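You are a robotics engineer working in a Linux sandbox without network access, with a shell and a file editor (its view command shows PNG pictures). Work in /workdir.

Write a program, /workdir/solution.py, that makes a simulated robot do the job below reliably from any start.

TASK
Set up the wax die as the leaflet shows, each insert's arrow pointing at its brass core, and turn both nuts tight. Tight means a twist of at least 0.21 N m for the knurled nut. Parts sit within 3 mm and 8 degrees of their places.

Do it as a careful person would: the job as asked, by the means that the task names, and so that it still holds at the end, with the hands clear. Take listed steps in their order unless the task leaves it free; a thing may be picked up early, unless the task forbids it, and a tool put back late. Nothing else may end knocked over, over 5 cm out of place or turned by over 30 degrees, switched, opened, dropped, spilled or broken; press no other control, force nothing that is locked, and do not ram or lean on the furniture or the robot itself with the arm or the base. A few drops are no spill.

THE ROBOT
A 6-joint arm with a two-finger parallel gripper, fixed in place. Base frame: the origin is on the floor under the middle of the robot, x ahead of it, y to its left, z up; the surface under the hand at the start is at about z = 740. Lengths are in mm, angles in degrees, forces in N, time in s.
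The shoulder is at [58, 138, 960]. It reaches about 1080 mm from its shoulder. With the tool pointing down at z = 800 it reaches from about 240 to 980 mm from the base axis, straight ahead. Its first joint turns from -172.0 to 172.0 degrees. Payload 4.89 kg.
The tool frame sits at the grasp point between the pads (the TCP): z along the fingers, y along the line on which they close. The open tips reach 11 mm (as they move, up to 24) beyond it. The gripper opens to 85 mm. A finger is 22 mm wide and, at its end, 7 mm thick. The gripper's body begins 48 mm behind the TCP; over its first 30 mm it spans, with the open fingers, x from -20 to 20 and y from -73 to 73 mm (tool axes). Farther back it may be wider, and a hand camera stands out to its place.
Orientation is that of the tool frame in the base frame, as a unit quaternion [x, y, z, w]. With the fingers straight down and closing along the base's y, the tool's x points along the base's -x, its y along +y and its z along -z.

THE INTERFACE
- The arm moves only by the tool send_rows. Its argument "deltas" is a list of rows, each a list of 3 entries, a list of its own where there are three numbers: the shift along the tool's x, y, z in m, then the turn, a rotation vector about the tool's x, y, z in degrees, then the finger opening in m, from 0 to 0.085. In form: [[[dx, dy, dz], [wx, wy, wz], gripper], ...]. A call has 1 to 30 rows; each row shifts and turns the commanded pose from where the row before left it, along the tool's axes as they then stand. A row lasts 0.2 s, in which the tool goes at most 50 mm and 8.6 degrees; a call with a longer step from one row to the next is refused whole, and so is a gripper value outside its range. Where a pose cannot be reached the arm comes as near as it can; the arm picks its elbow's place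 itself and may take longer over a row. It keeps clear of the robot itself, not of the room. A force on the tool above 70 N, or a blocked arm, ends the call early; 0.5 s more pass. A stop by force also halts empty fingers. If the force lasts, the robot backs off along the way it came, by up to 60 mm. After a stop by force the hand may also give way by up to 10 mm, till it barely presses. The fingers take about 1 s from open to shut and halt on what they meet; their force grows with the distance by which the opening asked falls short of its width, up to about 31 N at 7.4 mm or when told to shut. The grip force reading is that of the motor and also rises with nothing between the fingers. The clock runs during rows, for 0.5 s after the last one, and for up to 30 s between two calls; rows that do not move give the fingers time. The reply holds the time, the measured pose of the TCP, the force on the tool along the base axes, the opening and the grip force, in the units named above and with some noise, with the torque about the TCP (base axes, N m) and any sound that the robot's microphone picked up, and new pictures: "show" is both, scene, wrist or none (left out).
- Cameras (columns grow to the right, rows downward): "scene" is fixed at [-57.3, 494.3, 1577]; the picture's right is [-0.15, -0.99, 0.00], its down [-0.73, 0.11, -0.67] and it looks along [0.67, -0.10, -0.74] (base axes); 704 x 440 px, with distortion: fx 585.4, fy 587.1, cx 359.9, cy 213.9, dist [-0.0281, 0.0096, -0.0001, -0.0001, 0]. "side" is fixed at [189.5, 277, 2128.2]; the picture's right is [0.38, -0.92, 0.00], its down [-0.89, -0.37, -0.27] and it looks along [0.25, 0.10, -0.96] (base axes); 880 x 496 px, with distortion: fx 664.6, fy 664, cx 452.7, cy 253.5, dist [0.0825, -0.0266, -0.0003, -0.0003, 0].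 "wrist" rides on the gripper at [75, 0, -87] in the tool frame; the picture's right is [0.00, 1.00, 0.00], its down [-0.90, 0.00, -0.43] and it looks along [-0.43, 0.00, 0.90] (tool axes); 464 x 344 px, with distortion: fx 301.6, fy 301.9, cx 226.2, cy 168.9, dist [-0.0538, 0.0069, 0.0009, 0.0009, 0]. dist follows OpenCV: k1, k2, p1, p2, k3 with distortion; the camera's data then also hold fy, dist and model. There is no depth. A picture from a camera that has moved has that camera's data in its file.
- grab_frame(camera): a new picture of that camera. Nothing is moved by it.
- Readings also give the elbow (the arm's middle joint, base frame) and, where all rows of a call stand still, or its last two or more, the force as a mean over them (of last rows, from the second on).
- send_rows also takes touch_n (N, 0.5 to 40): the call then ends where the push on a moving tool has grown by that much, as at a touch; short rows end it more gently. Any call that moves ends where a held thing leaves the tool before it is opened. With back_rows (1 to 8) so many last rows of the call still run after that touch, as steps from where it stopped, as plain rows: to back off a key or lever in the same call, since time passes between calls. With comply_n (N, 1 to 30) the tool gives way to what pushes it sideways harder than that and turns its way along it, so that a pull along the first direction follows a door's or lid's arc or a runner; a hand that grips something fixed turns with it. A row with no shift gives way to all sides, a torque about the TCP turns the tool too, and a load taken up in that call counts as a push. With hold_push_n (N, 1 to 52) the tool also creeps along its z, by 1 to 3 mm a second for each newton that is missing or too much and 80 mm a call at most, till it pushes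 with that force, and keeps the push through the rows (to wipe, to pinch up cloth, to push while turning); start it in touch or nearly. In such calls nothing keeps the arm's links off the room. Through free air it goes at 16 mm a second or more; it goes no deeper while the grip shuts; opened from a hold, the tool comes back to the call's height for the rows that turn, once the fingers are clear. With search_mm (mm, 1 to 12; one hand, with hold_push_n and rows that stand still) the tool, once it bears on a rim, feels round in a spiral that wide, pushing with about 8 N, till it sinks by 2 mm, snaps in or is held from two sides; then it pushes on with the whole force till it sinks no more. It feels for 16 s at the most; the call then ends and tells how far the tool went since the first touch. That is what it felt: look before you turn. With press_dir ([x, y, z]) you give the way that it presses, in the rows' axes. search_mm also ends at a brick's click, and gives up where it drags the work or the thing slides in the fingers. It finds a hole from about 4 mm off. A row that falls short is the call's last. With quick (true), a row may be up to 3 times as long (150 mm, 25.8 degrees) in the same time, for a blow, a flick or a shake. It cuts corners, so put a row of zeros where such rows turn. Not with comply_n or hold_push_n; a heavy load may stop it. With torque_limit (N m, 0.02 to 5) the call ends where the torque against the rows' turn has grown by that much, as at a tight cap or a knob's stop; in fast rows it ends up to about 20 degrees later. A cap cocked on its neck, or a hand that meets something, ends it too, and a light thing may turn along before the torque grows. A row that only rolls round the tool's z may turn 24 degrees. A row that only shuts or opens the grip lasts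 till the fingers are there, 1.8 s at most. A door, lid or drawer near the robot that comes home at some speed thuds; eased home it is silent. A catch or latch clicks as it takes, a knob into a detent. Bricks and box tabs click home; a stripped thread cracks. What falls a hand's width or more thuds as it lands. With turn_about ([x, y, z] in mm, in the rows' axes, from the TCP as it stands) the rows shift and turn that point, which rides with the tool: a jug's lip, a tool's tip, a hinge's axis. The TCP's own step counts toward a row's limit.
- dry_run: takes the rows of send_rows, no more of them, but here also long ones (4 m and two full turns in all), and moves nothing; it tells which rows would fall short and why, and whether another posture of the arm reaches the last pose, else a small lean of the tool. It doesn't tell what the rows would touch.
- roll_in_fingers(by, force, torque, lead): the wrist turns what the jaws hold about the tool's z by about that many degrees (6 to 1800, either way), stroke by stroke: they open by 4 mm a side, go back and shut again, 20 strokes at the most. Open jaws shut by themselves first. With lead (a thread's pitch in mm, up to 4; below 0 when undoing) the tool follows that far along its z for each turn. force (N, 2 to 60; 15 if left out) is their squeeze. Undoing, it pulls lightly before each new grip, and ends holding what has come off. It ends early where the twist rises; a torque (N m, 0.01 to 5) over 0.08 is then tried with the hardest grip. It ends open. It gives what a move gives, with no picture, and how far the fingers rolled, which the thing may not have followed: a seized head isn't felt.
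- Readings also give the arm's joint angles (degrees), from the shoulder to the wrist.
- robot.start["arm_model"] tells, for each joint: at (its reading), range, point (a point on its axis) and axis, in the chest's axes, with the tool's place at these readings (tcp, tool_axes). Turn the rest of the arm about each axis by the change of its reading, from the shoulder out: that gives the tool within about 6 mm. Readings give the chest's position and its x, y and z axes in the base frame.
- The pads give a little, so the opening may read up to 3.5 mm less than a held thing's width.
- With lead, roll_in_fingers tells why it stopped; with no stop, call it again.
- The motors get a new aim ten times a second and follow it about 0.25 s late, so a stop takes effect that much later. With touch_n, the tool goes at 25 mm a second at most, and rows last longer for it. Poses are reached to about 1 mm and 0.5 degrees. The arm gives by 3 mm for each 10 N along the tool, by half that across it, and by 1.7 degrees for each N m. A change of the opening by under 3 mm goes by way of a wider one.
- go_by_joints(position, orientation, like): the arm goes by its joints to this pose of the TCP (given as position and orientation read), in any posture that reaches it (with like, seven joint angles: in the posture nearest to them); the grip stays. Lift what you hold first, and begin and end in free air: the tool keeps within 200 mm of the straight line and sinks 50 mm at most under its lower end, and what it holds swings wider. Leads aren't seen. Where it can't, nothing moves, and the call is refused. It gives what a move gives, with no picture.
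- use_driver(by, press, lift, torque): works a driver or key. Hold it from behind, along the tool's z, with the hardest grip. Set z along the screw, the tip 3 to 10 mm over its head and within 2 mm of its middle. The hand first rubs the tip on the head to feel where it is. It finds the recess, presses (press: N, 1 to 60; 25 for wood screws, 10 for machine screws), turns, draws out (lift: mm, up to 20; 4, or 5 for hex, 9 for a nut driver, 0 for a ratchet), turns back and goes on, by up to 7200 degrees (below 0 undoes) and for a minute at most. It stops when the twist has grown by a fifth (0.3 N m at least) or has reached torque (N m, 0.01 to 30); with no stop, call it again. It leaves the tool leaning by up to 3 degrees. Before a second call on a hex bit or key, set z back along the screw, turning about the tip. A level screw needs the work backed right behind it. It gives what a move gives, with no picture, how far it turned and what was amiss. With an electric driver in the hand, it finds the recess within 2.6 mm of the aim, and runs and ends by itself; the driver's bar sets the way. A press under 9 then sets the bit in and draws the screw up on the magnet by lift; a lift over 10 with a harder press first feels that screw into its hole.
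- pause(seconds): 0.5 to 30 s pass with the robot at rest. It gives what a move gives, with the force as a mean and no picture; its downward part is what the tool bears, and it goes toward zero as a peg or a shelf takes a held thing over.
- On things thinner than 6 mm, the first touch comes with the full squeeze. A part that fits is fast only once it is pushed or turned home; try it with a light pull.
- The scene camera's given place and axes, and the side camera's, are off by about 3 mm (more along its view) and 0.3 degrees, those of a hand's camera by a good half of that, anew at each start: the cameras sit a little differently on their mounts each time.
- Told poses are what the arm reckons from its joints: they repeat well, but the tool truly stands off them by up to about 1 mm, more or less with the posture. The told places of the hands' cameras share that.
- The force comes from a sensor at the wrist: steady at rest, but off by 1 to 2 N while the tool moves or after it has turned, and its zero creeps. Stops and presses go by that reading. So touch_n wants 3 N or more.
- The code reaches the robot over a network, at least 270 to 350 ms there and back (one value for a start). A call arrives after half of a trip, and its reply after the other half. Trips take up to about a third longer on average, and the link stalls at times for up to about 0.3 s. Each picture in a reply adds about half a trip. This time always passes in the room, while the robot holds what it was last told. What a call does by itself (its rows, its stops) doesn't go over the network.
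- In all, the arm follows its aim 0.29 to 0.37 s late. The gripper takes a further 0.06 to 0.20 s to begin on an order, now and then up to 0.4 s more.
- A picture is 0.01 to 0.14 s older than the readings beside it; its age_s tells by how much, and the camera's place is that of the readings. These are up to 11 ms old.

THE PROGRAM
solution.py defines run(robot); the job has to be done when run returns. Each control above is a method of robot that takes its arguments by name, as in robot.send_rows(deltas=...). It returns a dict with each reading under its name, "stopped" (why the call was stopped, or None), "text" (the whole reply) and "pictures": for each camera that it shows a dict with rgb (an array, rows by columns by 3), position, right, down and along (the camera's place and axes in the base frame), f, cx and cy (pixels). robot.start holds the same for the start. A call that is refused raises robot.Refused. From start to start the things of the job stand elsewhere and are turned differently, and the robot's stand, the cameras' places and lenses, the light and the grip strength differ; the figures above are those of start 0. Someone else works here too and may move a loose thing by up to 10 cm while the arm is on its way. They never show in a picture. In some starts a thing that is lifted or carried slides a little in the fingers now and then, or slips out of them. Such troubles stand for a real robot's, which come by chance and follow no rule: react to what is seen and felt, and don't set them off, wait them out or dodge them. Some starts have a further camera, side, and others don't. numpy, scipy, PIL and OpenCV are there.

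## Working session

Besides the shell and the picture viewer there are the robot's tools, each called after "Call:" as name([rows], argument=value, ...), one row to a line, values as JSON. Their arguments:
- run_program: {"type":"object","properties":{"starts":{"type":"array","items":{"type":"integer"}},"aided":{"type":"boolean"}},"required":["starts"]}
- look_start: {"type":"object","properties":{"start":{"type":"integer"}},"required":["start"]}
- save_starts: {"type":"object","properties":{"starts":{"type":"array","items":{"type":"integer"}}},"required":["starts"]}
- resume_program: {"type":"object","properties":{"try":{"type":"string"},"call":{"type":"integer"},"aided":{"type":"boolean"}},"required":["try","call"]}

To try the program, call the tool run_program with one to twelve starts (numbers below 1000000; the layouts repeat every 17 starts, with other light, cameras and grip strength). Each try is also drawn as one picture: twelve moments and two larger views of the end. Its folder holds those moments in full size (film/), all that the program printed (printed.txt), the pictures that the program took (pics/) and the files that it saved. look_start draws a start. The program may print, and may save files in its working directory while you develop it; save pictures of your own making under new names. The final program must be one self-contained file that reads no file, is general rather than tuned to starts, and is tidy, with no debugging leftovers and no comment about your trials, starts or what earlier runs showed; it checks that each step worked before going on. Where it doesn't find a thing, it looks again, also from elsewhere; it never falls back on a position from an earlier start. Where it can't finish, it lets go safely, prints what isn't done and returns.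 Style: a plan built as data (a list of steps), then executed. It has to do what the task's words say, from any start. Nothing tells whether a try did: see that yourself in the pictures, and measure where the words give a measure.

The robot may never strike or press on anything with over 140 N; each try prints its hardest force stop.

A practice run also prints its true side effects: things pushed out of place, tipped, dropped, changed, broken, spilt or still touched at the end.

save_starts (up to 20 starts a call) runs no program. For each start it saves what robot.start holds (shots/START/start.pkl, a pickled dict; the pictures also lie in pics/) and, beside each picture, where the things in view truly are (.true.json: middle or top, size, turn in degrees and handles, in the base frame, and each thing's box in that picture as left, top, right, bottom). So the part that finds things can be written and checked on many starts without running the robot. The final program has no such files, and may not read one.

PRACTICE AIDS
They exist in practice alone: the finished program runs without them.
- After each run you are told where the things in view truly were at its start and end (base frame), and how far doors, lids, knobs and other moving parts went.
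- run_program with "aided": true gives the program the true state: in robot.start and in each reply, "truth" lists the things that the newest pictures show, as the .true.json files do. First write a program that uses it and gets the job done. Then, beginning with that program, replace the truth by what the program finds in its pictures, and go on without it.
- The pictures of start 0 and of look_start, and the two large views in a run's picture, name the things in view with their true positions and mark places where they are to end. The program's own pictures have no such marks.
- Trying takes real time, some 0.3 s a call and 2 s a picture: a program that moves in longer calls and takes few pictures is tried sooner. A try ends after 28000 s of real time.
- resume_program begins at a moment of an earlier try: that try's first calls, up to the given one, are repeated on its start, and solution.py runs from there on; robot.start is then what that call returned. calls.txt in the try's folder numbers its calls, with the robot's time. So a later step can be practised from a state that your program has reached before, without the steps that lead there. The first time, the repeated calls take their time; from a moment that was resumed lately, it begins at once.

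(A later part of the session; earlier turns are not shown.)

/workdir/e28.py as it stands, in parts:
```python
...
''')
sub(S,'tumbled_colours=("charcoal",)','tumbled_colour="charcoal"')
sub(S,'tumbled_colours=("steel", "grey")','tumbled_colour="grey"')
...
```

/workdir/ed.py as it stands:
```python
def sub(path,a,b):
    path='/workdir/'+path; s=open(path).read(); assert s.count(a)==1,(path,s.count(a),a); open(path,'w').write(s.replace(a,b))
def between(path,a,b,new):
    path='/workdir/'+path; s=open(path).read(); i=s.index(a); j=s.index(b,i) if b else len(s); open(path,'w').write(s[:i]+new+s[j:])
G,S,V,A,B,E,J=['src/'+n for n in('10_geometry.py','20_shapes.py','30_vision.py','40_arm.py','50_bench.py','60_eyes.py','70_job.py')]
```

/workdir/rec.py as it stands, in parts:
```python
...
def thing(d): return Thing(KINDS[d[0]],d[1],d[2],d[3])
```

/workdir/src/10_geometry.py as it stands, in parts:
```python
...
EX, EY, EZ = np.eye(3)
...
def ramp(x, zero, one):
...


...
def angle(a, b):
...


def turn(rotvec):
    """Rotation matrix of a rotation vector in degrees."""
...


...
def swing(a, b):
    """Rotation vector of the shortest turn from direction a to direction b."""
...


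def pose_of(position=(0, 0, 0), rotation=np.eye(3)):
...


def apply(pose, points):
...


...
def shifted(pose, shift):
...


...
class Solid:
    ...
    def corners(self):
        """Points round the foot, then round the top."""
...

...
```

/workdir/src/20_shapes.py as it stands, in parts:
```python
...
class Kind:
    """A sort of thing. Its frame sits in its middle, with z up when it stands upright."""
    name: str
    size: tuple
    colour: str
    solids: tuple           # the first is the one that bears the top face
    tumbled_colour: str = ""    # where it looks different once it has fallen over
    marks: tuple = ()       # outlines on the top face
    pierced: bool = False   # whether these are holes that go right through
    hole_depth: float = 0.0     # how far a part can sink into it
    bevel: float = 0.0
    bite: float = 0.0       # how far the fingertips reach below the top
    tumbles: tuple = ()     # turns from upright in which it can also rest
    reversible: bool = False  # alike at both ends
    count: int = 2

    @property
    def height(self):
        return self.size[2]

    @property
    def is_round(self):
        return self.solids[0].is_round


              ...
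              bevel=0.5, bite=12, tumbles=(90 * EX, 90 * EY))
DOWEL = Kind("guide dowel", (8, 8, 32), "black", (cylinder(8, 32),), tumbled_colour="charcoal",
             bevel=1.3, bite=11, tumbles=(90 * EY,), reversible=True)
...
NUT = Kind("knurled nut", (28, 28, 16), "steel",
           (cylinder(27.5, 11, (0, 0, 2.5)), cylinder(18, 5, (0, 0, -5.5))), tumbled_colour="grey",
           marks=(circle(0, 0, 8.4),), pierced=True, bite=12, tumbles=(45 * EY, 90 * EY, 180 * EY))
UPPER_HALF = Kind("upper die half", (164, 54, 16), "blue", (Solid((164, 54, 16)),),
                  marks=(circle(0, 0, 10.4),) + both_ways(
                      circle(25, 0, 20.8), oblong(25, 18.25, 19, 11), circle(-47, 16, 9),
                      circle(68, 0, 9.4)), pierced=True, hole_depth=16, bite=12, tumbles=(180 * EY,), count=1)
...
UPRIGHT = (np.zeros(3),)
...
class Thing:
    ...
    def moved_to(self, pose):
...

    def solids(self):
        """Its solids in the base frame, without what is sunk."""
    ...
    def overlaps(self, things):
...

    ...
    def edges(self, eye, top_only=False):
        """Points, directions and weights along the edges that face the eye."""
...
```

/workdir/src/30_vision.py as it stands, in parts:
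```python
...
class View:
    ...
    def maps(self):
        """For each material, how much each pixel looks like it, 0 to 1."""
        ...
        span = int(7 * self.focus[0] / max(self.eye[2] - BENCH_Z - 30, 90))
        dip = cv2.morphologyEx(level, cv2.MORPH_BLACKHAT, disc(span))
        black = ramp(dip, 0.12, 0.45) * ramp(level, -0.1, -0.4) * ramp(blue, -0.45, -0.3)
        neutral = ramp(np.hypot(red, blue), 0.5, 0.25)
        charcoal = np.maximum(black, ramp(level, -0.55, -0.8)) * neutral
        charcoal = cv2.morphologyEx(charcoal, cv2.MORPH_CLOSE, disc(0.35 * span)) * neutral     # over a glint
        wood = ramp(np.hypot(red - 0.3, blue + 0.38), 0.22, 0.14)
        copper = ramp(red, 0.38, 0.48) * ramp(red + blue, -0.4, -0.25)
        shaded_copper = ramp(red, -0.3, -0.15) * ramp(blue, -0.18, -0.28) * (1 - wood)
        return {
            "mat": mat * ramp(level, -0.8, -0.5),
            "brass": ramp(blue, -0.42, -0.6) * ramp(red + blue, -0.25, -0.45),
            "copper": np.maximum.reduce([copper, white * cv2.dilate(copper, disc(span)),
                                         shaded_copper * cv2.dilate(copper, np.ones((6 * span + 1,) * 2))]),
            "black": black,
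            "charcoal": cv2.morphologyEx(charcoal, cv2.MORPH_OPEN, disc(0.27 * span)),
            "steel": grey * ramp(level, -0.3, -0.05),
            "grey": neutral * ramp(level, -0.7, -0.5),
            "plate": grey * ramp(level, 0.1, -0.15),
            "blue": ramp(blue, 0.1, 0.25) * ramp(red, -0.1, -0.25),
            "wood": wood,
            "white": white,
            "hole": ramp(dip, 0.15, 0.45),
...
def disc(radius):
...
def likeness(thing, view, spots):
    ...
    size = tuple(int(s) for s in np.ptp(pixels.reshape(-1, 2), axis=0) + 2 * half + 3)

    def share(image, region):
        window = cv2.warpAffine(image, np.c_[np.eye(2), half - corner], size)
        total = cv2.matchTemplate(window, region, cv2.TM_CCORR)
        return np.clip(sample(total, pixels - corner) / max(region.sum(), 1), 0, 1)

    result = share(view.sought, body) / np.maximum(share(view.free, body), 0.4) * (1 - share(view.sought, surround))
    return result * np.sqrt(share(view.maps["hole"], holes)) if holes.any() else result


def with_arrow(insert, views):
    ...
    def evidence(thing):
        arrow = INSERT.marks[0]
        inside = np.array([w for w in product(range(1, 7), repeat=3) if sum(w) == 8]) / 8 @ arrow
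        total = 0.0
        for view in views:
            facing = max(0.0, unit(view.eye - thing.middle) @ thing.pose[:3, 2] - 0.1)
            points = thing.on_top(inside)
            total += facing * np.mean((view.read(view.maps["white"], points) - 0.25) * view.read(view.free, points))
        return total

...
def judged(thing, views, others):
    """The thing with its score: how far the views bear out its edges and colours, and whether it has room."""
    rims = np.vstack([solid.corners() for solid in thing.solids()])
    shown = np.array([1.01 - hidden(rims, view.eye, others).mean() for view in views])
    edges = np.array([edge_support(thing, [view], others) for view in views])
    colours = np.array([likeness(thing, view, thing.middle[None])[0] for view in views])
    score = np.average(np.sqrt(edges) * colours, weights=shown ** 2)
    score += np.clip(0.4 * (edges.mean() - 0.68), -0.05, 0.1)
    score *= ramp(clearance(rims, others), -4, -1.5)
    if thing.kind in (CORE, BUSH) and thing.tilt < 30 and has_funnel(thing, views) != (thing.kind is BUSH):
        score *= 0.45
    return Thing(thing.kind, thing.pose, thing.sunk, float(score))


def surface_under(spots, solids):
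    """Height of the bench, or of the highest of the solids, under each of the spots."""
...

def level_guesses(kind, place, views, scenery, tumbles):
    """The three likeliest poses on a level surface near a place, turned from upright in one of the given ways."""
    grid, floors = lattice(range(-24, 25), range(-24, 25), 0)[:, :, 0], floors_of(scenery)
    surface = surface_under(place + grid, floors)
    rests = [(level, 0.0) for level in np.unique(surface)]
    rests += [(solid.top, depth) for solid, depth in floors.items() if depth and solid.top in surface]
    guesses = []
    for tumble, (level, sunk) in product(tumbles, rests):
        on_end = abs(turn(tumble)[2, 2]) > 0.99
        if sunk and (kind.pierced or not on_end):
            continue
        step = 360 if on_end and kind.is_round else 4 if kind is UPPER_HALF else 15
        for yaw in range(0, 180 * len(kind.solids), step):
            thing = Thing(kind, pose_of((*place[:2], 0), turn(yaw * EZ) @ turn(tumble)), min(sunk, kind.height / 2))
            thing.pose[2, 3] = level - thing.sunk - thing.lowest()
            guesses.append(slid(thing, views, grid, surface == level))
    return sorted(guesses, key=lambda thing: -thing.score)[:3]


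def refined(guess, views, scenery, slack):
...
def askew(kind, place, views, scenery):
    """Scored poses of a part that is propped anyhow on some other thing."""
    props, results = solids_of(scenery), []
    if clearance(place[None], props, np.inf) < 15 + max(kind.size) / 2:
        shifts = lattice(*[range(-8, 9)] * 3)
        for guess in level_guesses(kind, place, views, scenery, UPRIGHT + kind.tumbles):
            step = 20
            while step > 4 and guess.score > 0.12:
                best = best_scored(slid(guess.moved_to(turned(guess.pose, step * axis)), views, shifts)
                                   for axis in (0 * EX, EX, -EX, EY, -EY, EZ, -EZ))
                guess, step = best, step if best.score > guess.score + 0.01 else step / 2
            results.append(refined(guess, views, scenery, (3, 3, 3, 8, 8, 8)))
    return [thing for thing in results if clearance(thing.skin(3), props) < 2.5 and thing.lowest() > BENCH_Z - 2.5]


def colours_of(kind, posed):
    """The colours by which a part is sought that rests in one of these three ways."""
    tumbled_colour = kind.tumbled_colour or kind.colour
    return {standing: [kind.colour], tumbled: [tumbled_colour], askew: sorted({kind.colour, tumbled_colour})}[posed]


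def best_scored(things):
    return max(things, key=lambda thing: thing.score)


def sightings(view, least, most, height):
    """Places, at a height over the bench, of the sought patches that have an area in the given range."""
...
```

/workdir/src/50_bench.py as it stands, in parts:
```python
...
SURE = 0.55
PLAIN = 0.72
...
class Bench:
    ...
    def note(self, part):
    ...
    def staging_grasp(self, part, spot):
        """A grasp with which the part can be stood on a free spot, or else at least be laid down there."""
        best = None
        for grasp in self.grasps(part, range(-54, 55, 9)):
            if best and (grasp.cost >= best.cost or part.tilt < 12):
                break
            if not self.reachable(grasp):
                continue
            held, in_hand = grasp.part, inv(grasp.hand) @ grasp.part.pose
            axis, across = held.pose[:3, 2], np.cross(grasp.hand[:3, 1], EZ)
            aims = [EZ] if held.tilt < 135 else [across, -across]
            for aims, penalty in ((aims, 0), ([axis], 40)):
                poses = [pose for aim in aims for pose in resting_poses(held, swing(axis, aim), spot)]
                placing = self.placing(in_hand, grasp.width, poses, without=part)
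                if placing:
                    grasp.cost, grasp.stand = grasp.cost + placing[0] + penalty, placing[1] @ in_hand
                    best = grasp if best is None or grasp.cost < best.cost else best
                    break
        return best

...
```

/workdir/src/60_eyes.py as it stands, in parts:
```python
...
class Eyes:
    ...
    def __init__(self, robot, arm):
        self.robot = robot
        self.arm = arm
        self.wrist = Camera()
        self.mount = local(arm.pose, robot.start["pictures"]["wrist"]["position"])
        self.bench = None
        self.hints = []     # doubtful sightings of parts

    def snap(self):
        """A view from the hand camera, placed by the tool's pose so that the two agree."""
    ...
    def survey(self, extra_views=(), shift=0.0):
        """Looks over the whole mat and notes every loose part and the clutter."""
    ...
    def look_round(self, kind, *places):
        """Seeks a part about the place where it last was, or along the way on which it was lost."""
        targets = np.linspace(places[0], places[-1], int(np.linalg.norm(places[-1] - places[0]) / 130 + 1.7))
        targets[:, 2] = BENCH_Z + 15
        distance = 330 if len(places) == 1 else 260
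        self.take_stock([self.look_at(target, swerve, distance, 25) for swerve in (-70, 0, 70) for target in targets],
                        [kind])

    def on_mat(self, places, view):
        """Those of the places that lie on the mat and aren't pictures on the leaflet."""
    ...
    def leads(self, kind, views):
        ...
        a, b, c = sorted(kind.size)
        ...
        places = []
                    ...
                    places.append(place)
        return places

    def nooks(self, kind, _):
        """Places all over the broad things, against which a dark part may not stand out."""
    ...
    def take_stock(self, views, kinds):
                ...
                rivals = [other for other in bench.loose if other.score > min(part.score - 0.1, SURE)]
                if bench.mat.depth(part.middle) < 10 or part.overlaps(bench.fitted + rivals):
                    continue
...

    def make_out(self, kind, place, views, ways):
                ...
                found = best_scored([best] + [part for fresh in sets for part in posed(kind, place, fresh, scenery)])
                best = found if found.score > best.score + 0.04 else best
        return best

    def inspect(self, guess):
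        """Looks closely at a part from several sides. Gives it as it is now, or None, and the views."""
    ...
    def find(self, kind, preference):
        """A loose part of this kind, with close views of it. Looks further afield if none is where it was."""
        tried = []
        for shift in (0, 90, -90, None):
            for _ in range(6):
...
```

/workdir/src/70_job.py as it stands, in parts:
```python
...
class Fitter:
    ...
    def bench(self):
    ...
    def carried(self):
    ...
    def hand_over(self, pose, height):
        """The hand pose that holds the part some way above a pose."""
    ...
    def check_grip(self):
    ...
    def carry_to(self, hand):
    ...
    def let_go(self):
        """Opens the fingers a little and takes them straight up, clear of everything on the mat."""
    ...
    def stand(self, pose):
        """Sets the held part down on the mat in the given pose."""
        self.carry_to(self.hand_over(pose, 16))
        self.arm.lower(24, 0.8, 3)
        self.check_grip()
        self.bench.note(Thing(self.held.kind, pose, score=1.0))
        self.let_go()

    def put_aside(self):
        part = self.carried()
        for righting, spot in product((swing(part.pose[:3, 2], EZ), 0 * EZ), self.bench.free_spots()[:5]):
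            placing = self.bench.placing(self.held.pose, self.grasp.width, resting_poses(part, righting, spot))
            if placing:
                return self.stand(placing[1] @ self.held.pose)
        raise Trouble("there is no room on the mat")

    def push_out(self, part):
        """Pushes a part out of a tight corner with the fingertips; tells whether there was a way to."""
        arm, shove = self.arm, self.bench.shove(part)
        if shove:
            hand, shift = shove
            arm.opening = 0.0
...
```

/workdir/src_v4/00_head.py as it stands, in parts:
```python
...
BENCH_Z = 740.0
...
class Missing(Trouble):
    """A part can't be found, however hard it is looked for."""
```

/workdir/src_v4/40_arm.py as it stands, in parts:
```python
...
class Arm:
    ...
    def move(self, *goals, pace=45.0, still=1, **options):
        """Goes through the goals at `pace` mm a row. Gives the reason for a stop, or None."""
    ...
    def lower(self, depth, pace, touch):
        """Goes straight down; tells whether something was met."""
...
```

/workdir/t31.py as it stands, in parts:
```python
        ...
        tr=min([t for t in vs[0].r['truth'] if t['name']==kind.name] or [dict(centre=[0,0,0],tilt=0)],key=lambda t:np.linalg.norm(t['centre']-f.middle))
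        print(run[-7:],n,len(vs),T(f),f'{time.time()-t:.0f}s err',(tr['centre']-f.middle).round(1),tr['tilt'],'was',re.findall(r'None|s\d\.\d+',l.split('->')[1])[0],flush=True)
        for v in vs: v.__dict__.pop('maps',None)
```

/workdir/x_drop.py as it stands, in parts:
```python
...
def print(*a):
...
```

View /workdir/v/a.png

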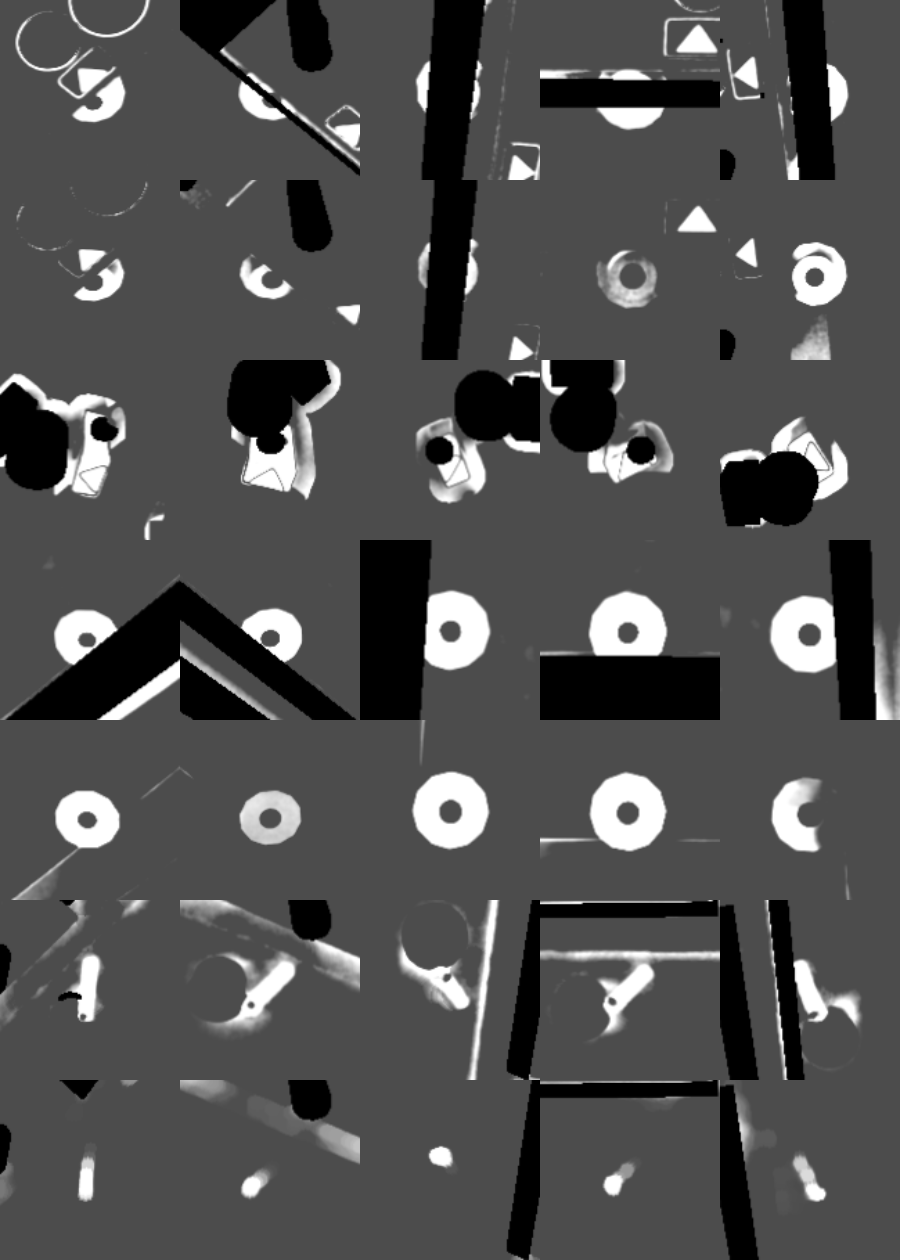

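```bash
cd /workdir && cat > e29.py <<'E'
from ed import *
sub(S,'''    tumbled_colour: str = ""    # where it looks different once it has fallen over
''','''    tumbled_colours: tuple = ()     # how else it may look once it has fallen over
''')
sub(S,'tumbled_colour="charcoal"','tumbled_colours=("charcoal",)')
sub(S,'tumbled_colour="grey"','tumbled_colours=("grey",)')
between(V,'def colours_of(','def best_scored','''def colours_of(kind, posed):
    return (kind.colour,) + (() if posed is standing else kind.tumbled_colours)


''')
sub(V,'''            "copper": np.maximum.reduce([copper, white * cv2.dilate(copper, disc(span)),
                                         shaded_copper * cv2.dilate(copper, np.ones((6 * span + 1,) * 2))]),
''','''            "copper": np.maximum(copper, white * cv2.morphologyEx(copper, cv2.MORPH_CLOSE, disc(1.5 * span))),
''')
sub(V,'''ramp(blue, -0.18, -0.28) * (1 - wood)
''','''ramp(blue, -0.18, -0.28) * (1 - wood)
        copper = np.maximum(copper, shaded_copper * cv2.dilate(copper, np.ones((6 * span + 1,) * 2)))
''')
# raised guesses
sub(V,'''def level_guesses(kind, place, views, scenery, tumbles):
    """The three likeliest poses on a level surface near a place, turned from upright in one of the given ways."""''','''def level_guesses(kind, place, views, scenery, tumbles, rise=0):
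    """The three likeliest poses on or above a level surface near a place, turned in one of the given ways."""''')
sub(V,'''        if sunk and (kind.pierced or not on_end):''','''        if sunk and (kind.pierced or rise or not on_end):''')
sub(V,'''thing.pose[2, 3] = level - thing.sunk''','''thing.pose[2, 3] = level + rise - thing.sunk''')
sub(V,'''        for guess in level_guesses(kind, place, views, scenery, UPRIGHT + kind.tumbles):
''','''        low, high = (level_guesses(kind, place, views, scenery, UPRIGHT + kind.tumbles, rise) for rise in (0, 24))
        for guess in low + high[:1]:
''')
between(E,'''        for view in views:
            for place in self.on_mat(sightings(view, least''','''        return places

''','''        for rise, view in product((0, 45), views):
            for place in self.on_mat(sightings(view, least, 2.5 * b * c, 0.7 * kind.height + rise), view):
                borne = not rise or surface_under(place, self.bench.die.solids()) > BENCH_Z
                if borne and all(np.linalg.norm((place - other)[:2]) > 14 for other in places):
                    places.append(place)
''')
# refuted
sub(E,'''        self.hints = []     # doubtful sightings of parts
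''','''        self.hints = []     # doubtful sightings of parts
        self.refuted = []   # sightings that a close look has not borne out during the present search
''')
sub(E,"part.overlaps(bench.fitted + rivals)","part.overlaps(bench.fitted + rivals + self.refuted)")
between(E,'''        tried = []
        for shift in''',None,'''        for shift in (0, 90, -90, 45, None):
            for _ in range(6):
                guesses = sorted((part for part in self.bench.loose if part.kind is kind), key=preference)
                guesses += sorted((part for part in self.hints if part.kind is kind), key=lambda part: -part.score)
                guess = next((part for part in guesses if not part.overlaps(self.refuted)), None)
                if guess is None:
                    break
                found, views = self.inspect(guess)
                if found:
                    self.refuted = []
                    return found, views
                self.refuted.append(guess)
                if guess.score > SURE:
                    print(f"The {kind.name} isn't where it was; looking round")
                    self.look_round(kind, guess.middle)
            if shift is not None:
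                print(f"No {kind.name} in sight; looking over the whole bench")
                self.refuted = [] if shift < 0 else self.refuted
                self.survey(shift=shift)
        raise Missing(f"no loose {kind.name} is to be seen")
''')
# half: turn over
sub(B,'''            aims = [EZ] if held.tilt < 135 else [across, -across]
''','''            past = 0.22 * EZ * (part.kind is UPPER_HALF)    # it is tipped over its end and then laid down
            aims = [EZ] if held.tilt < 135 else [past + across, past - across]
''')
sub(J,'''        """Sets the held part down on the mat in the given pose."""
        self.carry_to(self.hand_over(pose, 16))
        self.arm.lower(24, 0.8, 3)
        self.check_grip()
        self.bench.note(Thing(self.held.kind, pose, score=1.0))
        self.let_go()
''','''        """Sets the held part down on the mat in the given pose."""
        on_end = self.held.kind is UPPER_HALF and 60 < angle(pose[:3, 2], EZ) < 90
        if on_end:
            pose = shifted(pose, pose[:3, 2] * (70, 70, 0))
        self.carry_to(self.hand_over(pose, 16))
        self.arm.lower(24, 0.8, 3)
        self.check_grip()
        self.bench.note(Thing(self.held.kind, self.lay_flat() if on_end else pose, score=1.0))
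        self.let_go()

    def lay_flat(self):
        """Swings the held part down about its lowest edge, so that it pivots between the pads; gives its pose."""
        hand, part = self.arm.pose, self.carried()
        edge = min(part.solids()[0].corners(), key=lambda corner: corner[2])
        pads = apply(hand, 12 * EZ)
        swings = [pose_of(edge, turn(share * swing(part.pose[:3, 2], EZ))) @ pose_of(-edge)
                  for share in np.linspace(0.1, 1, 10)]
        self.arm.move(*(shifted(hand, apply(way, pads) - pads) for way in swings), pace=5, touch_n=20)
        return swings[-1] @ part.pose
''')
E
python3 e29.py; sed -i "s/'was',re.findall/f'e{edge_support(f,vs,solids_of(B.scenery(kind))):.2f}','was',re.findall/" t31.py
(python3 t34.py 018_start60:0 018_start61:0 ; python3 t31.py 016_start53:nut 016_start55:nut:170:220  018_start64:nut:900 018_start63:insert; python3 t30.py 018_start64:nut 018_start65:dowel) & (python3 t30.py 018_start66:half  015_start51:insert; python3 t27.py 015_start51:5 018_start66:0) > /tmp/o1; wait; cat /tmp/o1
```

```text
018_start60 nut[785.8 357.7 756.1] t180 s0.28 [784.0, 357.0, 756.0] 180
   steel shown [0.58 0.64 1.   0.88 1.  ] edge [0.74 0.39 0.37 0.37 0.82] col [0.46 0.28 0.3  0.24 0.71] 0.1
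   grey shown [0.58 0.64 1.   0.88 1.  ] edge [0.74 0.38 0.44 0.38 0.89] col [0.52 0.35 0.33 0.58 0.58] 0.1
018_start61 insert[774.2 396.3 786.2] t0 s0.53 [774.0, 396.0, 786.0] 0
   copper shown [1.   0.88 1.   1.   1.  ] edge [0.81 0.93 0.72 0.85 0.86] col [0.61 0.72 0.4  0.4  0.46] 0.1
start53 36 2 nut[823.1 202.  747.9] t0 s0.97 0s err [-0.1  1.   0.1] 0 e0.95 was s0.97
start53 79 5 nut[440.8 782.1 748. ] t180 s0.35 7s err [ 135.2 -480.1    4. ] 45 e0.55 was None
start53 89 5 nut[482.8 654.5 747.8] t180 s0.35 7s err [  93.2 -352.5    4.2] 45 e0.49 was None
start53 99 5 nut[393.8 736.9 748.1] t180 s0.24 6s err [ 182.2 -434.9    3.9] 45 e0.48 was None
start53 109 5 nut[396.8 571.4 748.1] t180 s0.22 6s err [ 179.2 -269.4    3.9] 45 e0.46 was None
start53 119 5 nut[368.9 628.5 748. ] t180 s0.32 7s err [ 207.1 -326.5    4. ] 45 e0.46 was None
start53 129 5 nut[453.9 714.  747.9] t180 s0.22 6s err [ 122.1 -412.     4.1] 45 e0.46 was None
start55 176 5 nut[403.1 886.1 747.8] t180 s0.39 6s err [  97.9 -489.1    6.2] 90 e0.53 was None
start55 186 5 nut[447.3 762.9 747.7] t180 s0.37 6s err [  53.7 -365.9    6.3] 90 e0.59 was None
start55 196 5 nut[333.9 734.1 747.9] t180 s0.31 5s err [ 167.1 -337.1    6.1] 90 e0.39 was None
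start55 206 5 nut[418.3 819.4 747.9] t180 s0.21 5s err [  82.7 -422.4    6.1] 90 e0.43 was None
start55 216 5 nut[501.  397.2 753.8] t90 s0.65 5s err [ 0.  -0.2  0.2] 90 e0.78 was s0.49
start64 917 5 nut[993.2 427.8 753.8] t90 s0.20 6s err [-293.2  -59.8   -4.8] 9 e0.42 was None
start63 170 2 insert[620.8 500.  756. ] t0 s0.83 1s err [-0.8 -0.  -0. ] 0 e0.90 was s0.84
start63 201 2 insert[397.4 639.5 755.9] t0 s0.87 1s err [-0.4 -0.5  0.1] 0 e0.94 was s0.88
start63 228 5 insert[634.6 528.4 748.8] t90 s0.83 2s err [-0.6 -0.4  0.2] 90 e0.92 was s0.83
start63 251 5 insert[471.7 287.  748.8] t90 s0.79 2s err [-0.7  0.   0.2] 90 e0.92 was s0.80
start63 270 2 insert[683.7  32.8 756. ] t0 s0.75 0s err [-0.7 -0.8  0. ] 0 e0.91 was s0.77
start63 320 5 insert[668.3 198.4 761.5] t90 s0.78 3s err [-0.3 -0.4 -0.5] 90 e0.88 was s0.82
start63 368 2 insert[470.3 285.8 756.2] t0 s0.80 0s err [-0.3  0.2 -0.2] 0 e0.95 was s0.82
018_start64 848 128s [((677.0, 476.0, 801.0), 0)] ['nut[678.8 478.2 795. ] t0 s0.52~', 'nut[1005.3  428.4  753.8] t90 s0.63'] H ['nut[924.8 477.9 752.1] t45 s0.44', 'nut[920.8 476.8 752. ] t45 s0.36']
018_start64 903 2s [((700.0, 368.0, 749.0), 9)] ['nut[699.9 366.9 749.2] t0 s0.96*'] H []
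018_start64 923 0s [((700.0, 368.0, 749.0), 9)] [] H []
018_start65 438 11s [((526.0, 437.0, 772.0), 0)] ['dowel[525.8 436.7 771.2] t0 s0.73*'] H []
Still running in the background as job /tmp/bash_jobs.1000/5d7abaaec2b1 (pid 6033).
```

```bash
tail -n +29 /tmp/bash_jobs.1000/5d7abaaec2b1/stdout; cat /tmp/bash_jobs.1000/5d7abaaec2b1/stderr | tail
```

```text
018_start65 438 11s [((526.0, 437.0, 772.0), 0)] ['dowel[525.8 436.7 771.2] t0 s0.73*'] H []
018_start65 481 259s [((552.0, 476.0, 755.0), 31)] ['dowel[552.5 475.4 754.4] t30 s0.76*'] H ['dowel[552.7 475.4 755.2] t0 s0.41*', 'dowel[558.2 477.9 744.1] t90 s0.39~']
018_start66 551 143s [((694.0, 452.0, 761.0), 32)] ['half[694.  451.6 748. ] t0 s0.51~', 'half[694.  452.5 761.1] t31 s0.94*'] H []
018_start66 606 7s [((660.0, 415.0, 748.0), 180)] ['half[659.7 415.3 747.8] t0 s0.58*'] H []
018_start66 871 173s [((755.0, 460.0, 804.0), 173)] [] H ['half[757.4 462.2 799. ] t176 s0.23~']
015_start51 212 13s [((438.0, 652.0, 756.0), 0), ((554.0, 339.0, 745.0), 90)] ['insert[553.9 338.7 744.9] t90 s0.76*'] H ['insert[558.6 340.4 756.1] t180 s0.36~', 'insert[558.5 340.8 756. ] t180 s0.34~']
015_start51 288 1s [((736.0, -45.0, 745.0), 90)] ['insert[735.  -45.2 745. ] t90 s0.74*'] H ['insert[728.9 -47.5 755.2] t180 s0.25~', 'insert[729.5 -46.9 756.2] t180 s0.24~']
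015_start51 354 38s [((659.0, 380.0, 784.0), 48)] [] H ['insert[661.9 386.9 764.6] t180 s0.41', 'insert[656.  390.  765.7] t28 s0.41']
015_start51 5 [569.0, 323.0, 748.0] 180 ['half[569.1 322.8 747.8] t180 s1.01', 'half[568.9 322.8 747.9] t180 s0.99'] 22s 25s (array([ 0., -0.,  0.]), 54, 54)
  shove None 1
018_start66 0 [755.0, 460.0, 804.0] 173 ['half[753.4 459.7 806. ] t178 s0.29', 'half[754.9 459.9 803.8] t173 s0.43'] 117s 114s (array([35., 29., -0.]), 54, 16)
  shove None 1
```

```bash
cd /workdir && cat > e30.py <<'E'
from ed import *
sub(V,'''    return result * np.sqrt(share(view.maps["hole"], holes)) if holes.any() else result
''','''    hollow = view.maps["hole"] if kind is NUT else 1 - view.sought
    return result * np.sqrt(share(hollow, holes)) if holes.any() else result
''')
sub(V,'''    score += np.clip(0.4 * (edges.mean() - 0.68), -0.05, 0.1)
''','''    score += np.clip(0.4 * (edges.mean() - 0.68), -0.05, 0.1) * (2 if len(views) > 3 else 1)
''')
sub(E,'''                best = found if found.score > best.score + 0.04 else best
        return best
''','''                if found.score < SURE:
                    starts = [found.moved_to(shifted(found.pose, 2.5 * way)) for way in (EX, -EX, EY, -EY)]
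                    found = best_scored([found] + [refined(start, fresh, scenery, (3, 3, 0.5, 1, 1, 3))
                                                   for start, fresh in product(starts, sets)])
                best = found if found.score > best.score + 0.04 else best
        return best
''')
sub(E,'''        distance = 330 if len(places) == 1 else 260
''','''        distance = 330 if len(places) == 1 else 260
        doubtful = [part for part in self.bench.loose if part.kind is kind and part.score < PLAIN]
        for part in doubtful:
            part.score = min(part.score, SURE)
''')
sub(E,'''        doubtful = [part for part in self.bench.loose if part.kind is kind and part.score < PLAIN]
        for part in doubtful:
            part.score = min(part.score, SURE)
''','''        for part in self.bench.loose:
            if part.kind is kind and SURE < part.score < PLAIN:     # it may not stand in for the one sought
                part.score = SURE
''')
E
python3 e30.py; 
(python3 t34.py 018_start60:0 018_start61:0 018_start66:0; python3 t31.py 016_start55:nut:170:220  018_start63:bush 018_start59:bush 018_start59:dowel 018_start64:core) & (python3 t31.py 018_start66:half:0:630 018_start59:nut 018_start63:nut 018_start65:nut 018_start59:insert) > /tmp/o1; wait; cat /tmp/o1
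```

```text
018_start60 nut[784.9 357.9 755.7] t0 s0.23 [784.0, 357.0, 756.0] 180
   steel shown [0.49 0.54 1.   0.86 1.  ] edge [0.61 0.29 0.64 0.55 0.71] col [0.39 0.29 0.28 0.25 0.72] -0.3
   grey shown [0.49 0.54 1.   0.86 1.  ] edge [0.61 0.21 0.68 0.48 0.87] col [0.46 0.36 0.34 0.58 0.54] -0.3
018_start61 insert[774.2 396.3 786.2] t0 s0.59 [774.0, 396.0, 786.0] 0
   copper shown [1.   0.88 1.   1.   1.  ] edge [0.81 0.93 0.72 0.85 0.86] col [0.61 0.72 0.4  0.4  0.46] 0.1
018_start66 half[754.9 459.9 803.8] t7 s0.42 [755.0, 460.0, 804.0] 173
   blue shown [1. 1. 1. 1. 1.] edge [0.79 0.66 1.   0.91 0.88] col [0.61 0.53 0.04 0.08 0.38] 15.1
start55 176 5 nut[403.1 886.1 747.8] t180 s0.34 13s err [  97.9 -489.1    6.2] 90 e0.53 was None
start55 186 5 nut[447.3 762.9 747.7] t180 s0.33 13s err [  53.7 -365.9    6.3] 90 e0.59 was None
start55 196 5 nut[333.6 736.1 747.4] t180 s0.26 13s err [ 167.4 -339.1    6.6] 90 e0.58 was None
start55 206 5 nut[418.3 819.4 747.9] t180 s0.16 11s err [  82.7 -422.4    6.1] 90 e0.43 was None
start55 216 5 nut[501.  397.2 753.8] t90 s0.69 10s err [ 0.  -0.2  0.2] 90 e0.78 was s0.49
start63 670 2 bush[707.6 366.8 760.1] t0 s0.88 1s err [-0.6  0.2 -0.1] 0 e0.91 was s0.88
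start63 707 5 bush[695.5 392.1 751.2] t90 s0.59 25s err [-0.5 -0.1  0.8] 98 e0.68 was s0.66
start63 744 5 bush[710.2 408.4 752.2] t180 s0.95 6s err [-0.2 -0.4 -0.2] 180 e0.84 was s0.88
start63 768 5 bush[599.8 159.6 750.9] t90 s0.67 4s err [-0.8 -0.6  0.1] 90 e0.65 was s0.69
start63 786 2 bush[492.6 267.  751.7] t0 s0.94 0s err [-0.6  0.   0.3] 0 e0.90 was s0.95
start59 681 5 bush[665.5 400.4 749.6] t62 s0.83 6s err [-0.5 -0.4 -0.6] 62 e0.77 was s0.80
start59 699 2 bush[569.  258.1 751.6] t0 s0.94 0s err [ 0.  -0.1  0.4] 0 e0.91 was s0.94
start59 737 2 bush[701.4 302.9 752.2] t0 s0.91 1s err [-0.4  0.1 -0.2] 0 e0.89 was s0.91
start59 431 5 dowel[746.6 399.6 763.9] t0 s0.76 1s err [ 0.4 -0.6  0.1] 0 e0.90 was s0.68
start59 476 5 dowel[734.5 369.5 774.1] t90 s0.79 5s err [-0.5 -0.5 -0.1] 90 e0.88 was s0.72
start59 494 2 dowel[756.1 434.8 755.6] t0 s0.89 0s err [-0.1 -0.8  0.4] 0 e0.98 was s0.88
start59 521 5 dowel[569.3 258.1 743.7] t90 s0.75 3s err [-0.3 -0.1  0.3] 90 e0.84 was s0.68
start59 539 2 dowel[442.8 344.1 755.8] t0 s0.86 0s err [ 0.2 -0.1  0.2] 180 e0.97 was s0.86
start59 584 2 dowel[688.4 296.4 755.6] t0 s0.74 1s err [-0.4 -0.4  0.4] 180 e0.92 was s0.75
start64 36 2 core[623.4 668.  763.1] t0 s0.80 0s err [-0.4  0.  -0.1] 0 e0.80 was s0.80
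start64 83 5 core[696.1 454.2 779.5] t90 s0.83 3s err [-0.1  0.8  0.5] 89 e0.85 was s0.76
start64 117 5 core[696.  454.3 779.6] t90 s0.87 4s err [0.  0.7 0.4] 89 e0.88 was s0.79
start64 136 2 core[385.7 470.3 756.8] t0 s0.84 0s err [-0.7 -0.3  0.2] 180 e0.86 was s0.84
start64 158 2 core[745.  546.6 756.8] t0 s0.83 0s err [0.  0.4 0.2] 0 e0.87 was s0.83
start64 196 5 core[774.9 468.  749.8] t90 s0.83 3s err [ 0.1 -0.   0.2] 90 e0.80 was s0.79
start64 222 5 core[384.5 471.  749.7] t90 s0.89 2s err [-0.5  0.   0.3] 90 e0.84 was s0.82
start64 245 2 core[661.8 193.7 756.7] t0 s0.80 0s err [-0.8  0.3  0.3] 180 e0.82 was s0.80
start64 287 5 core[729.2 422.9 779.8] t90 s0.86 4s err [-0.2  0.1  0.2] 91 e0.88 was s0.78
start64 307 2 core[385.5 470.9 756.9] t0 s0.84 0s err [-0.5  0.1  0.1] 0 e0.86 was s0.84
start66 520 2 half[606.3 404.6 748.1] t180 s0.20 10s err [ -8.3 -17.6  -0.1] 0 e0.32 was s1.02
start66 571 5 half[693.6 452.  747.7] t0 s0.46 173s err [ 0.4  0.  13.3] 32 e0.39 was s0.93
start66 583 5 half[693.5 451.9 748.1] t0 s0.49 193s err [ 0.5  0.1 12.9] 32 e0.40 was s0.95
start66 626 5 half[673.6 401.9 748.2] t0 s0.11 76s err [-13.6  13.1  -0.2] 180 e0.29 was s0.56
start59 759 2 nut[946.9 192.5 748.2] t0 s0.97 1s err [ 0.1 -0.5 -0.2] 0 e0.96 was s0.97
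start59 805 2 nut[728.2 355.4 794. ] t0 s0.96 0s err [-0.2 -0.4  0. ] 0 e0.94 was s0.96
start59 826 2 nut[843.3  20.4 747.9] t0 s0.79 0s err [-0.3 -0.4  0.1] 0 e0.96 was s0.79
start59 869 5 nut[837.6 222.8 747.9] t180 s0.92 11s err [-0.6  0.2  0.1] 180 e0.88 was s0.84
start59 895 5 nut[566.7 260.7 753.5] t90 s0.70 6s err [0.3 0.3 0.5] 90 e0.84 was s0.64
start59 917 5 nut[653.3 130.6 748.4] t0 s0.95 1s err [-0.3  0.4 -0.4] 0 e0.96 was s0.85
start63 810 2 nut[798.8 362.1 747.7] t0 s0.98 0s err [-0.8 -0.1  0.3] 0 e0.95 was s0.98
start63 848 2 nut[717.4 388.9 748.2] t0 s0.98 1s err [-0.4  0.1 -0.2] 0 e0.97 was s0.98
start63 869 2 nut[828.  227.6 748. ] t0 s0.96 0s err [-1.  -0.6  0. ] 0 e0.94 was s0.96
start63 906 2 nut[751.7 290.2 747.8] t0 s0.97 0s err [-0.7 -0.2  0.2] 0 e0.95 was s0.97
start65 716 2 nut[740.9  81.1 748.3] t0 s0.90 1s err [ 0.1 -0.1 -0.3] 0 e0.94 was s0.90
start65 765 5 nut[608.7 280.2 749.2] t0 s0.93 2s err [-0.7  0.8 -0.2] 9 e0.91 was s0.84
start65 786 2 nut[617.6 134.9 748. ] t0 s0.88 1s err [-0.6  0.1 -0. ] 0 e0.94 was s0.88
start65 829 5 nut[617.5 316.1 761.6] t90 s0.75 21s err [-0.5 -0.1  0.4] 93 e0.84 was s0.69
start65 846 2 nut[612.8 116.1 748. ] t0 s0.85 0s err [ 0.2 -0.1 -0. ] 0 e0.95 was s0.85
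start59 184 2 insert[654.9 499.9 762.1] t0 s0.82 1s err [ 0.1  0.1 -0.1] 0 e0.85 was s0.83
start59 227 5 insert[698.8 398.1 763.9] t0 s0.66 17s err [ 0.2 -0.1  0.1] 0 e0.79 was s0.60
start59 243 2 insert[569.9 258.6 755.9] t0 s0.81 1s err [ 0.1 -0.6  0.1] 0 e0.92 was s0.82
start59 264 2 insert[527.2 401.2 756. ] t0 s0.81 1s err [-0.2 -0.2 -0. ] 0 e0.91 was s0.82
start59 316 5 insert[694.1 361.3 774.9] t90 s0.80 5s err [-0.1 -0.3  0.1] 90 e0.88 was s0.60
start59 340 5 insert[569.9 259.  744.8] t90 s0.78 3s err [ 0.1 -0.   0.2] 90 e0.88 was s0.70
start59 364 5 insert[441.1 342.1 755.9] t180 s0.72 2s err [-0.1 -0.1  0.1] 180 e0.82 was s0.67
start59 386 5 insert[569.7 259.1 748.8] t90 s0.94 3s err [ 0.3 -0.1  0.2] 90 e0.95 was s0.84
start59 404 2 insert[440.8 343.1 756.1] t0 s0.81 1s err [ 0.2 -0.1 -0.1] 0 e0.91 was s0.81
```

```bash
cd /workdir && wc -l src/* && grep -n "hollow" src/*.py && cat build.sh
```

```text
   23 src/00_head.py
  142 src/10_geometry.py
  189 src/20_shapes.py
  459 src/30_vision.py
  125 src/40_arm.py
  247 src/50_bench.py
  226 src/60_eyes.py
  400 src/70_job.py
 1811 total
src/30_vision.py:253:    hollow = view.maps["hole"] if kind is NUT else 1 - view.sought
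src/30_vision.py:254:    return result * np.sqrt(share(hollow, holes)) if holes.any() else result
src/30_vision.py:274:    """Whether the top of a brass part is hollow, as the bush's is, or flat, as a core's."""
#!/bin/bash
cd /workdir; cat src/*.py > solution.py; [ "$1" != final ] && cat devtail.py >> solution.py; [ -n "$2" ] && cat $2 >> solution.py; python3 -c "import solution"
```

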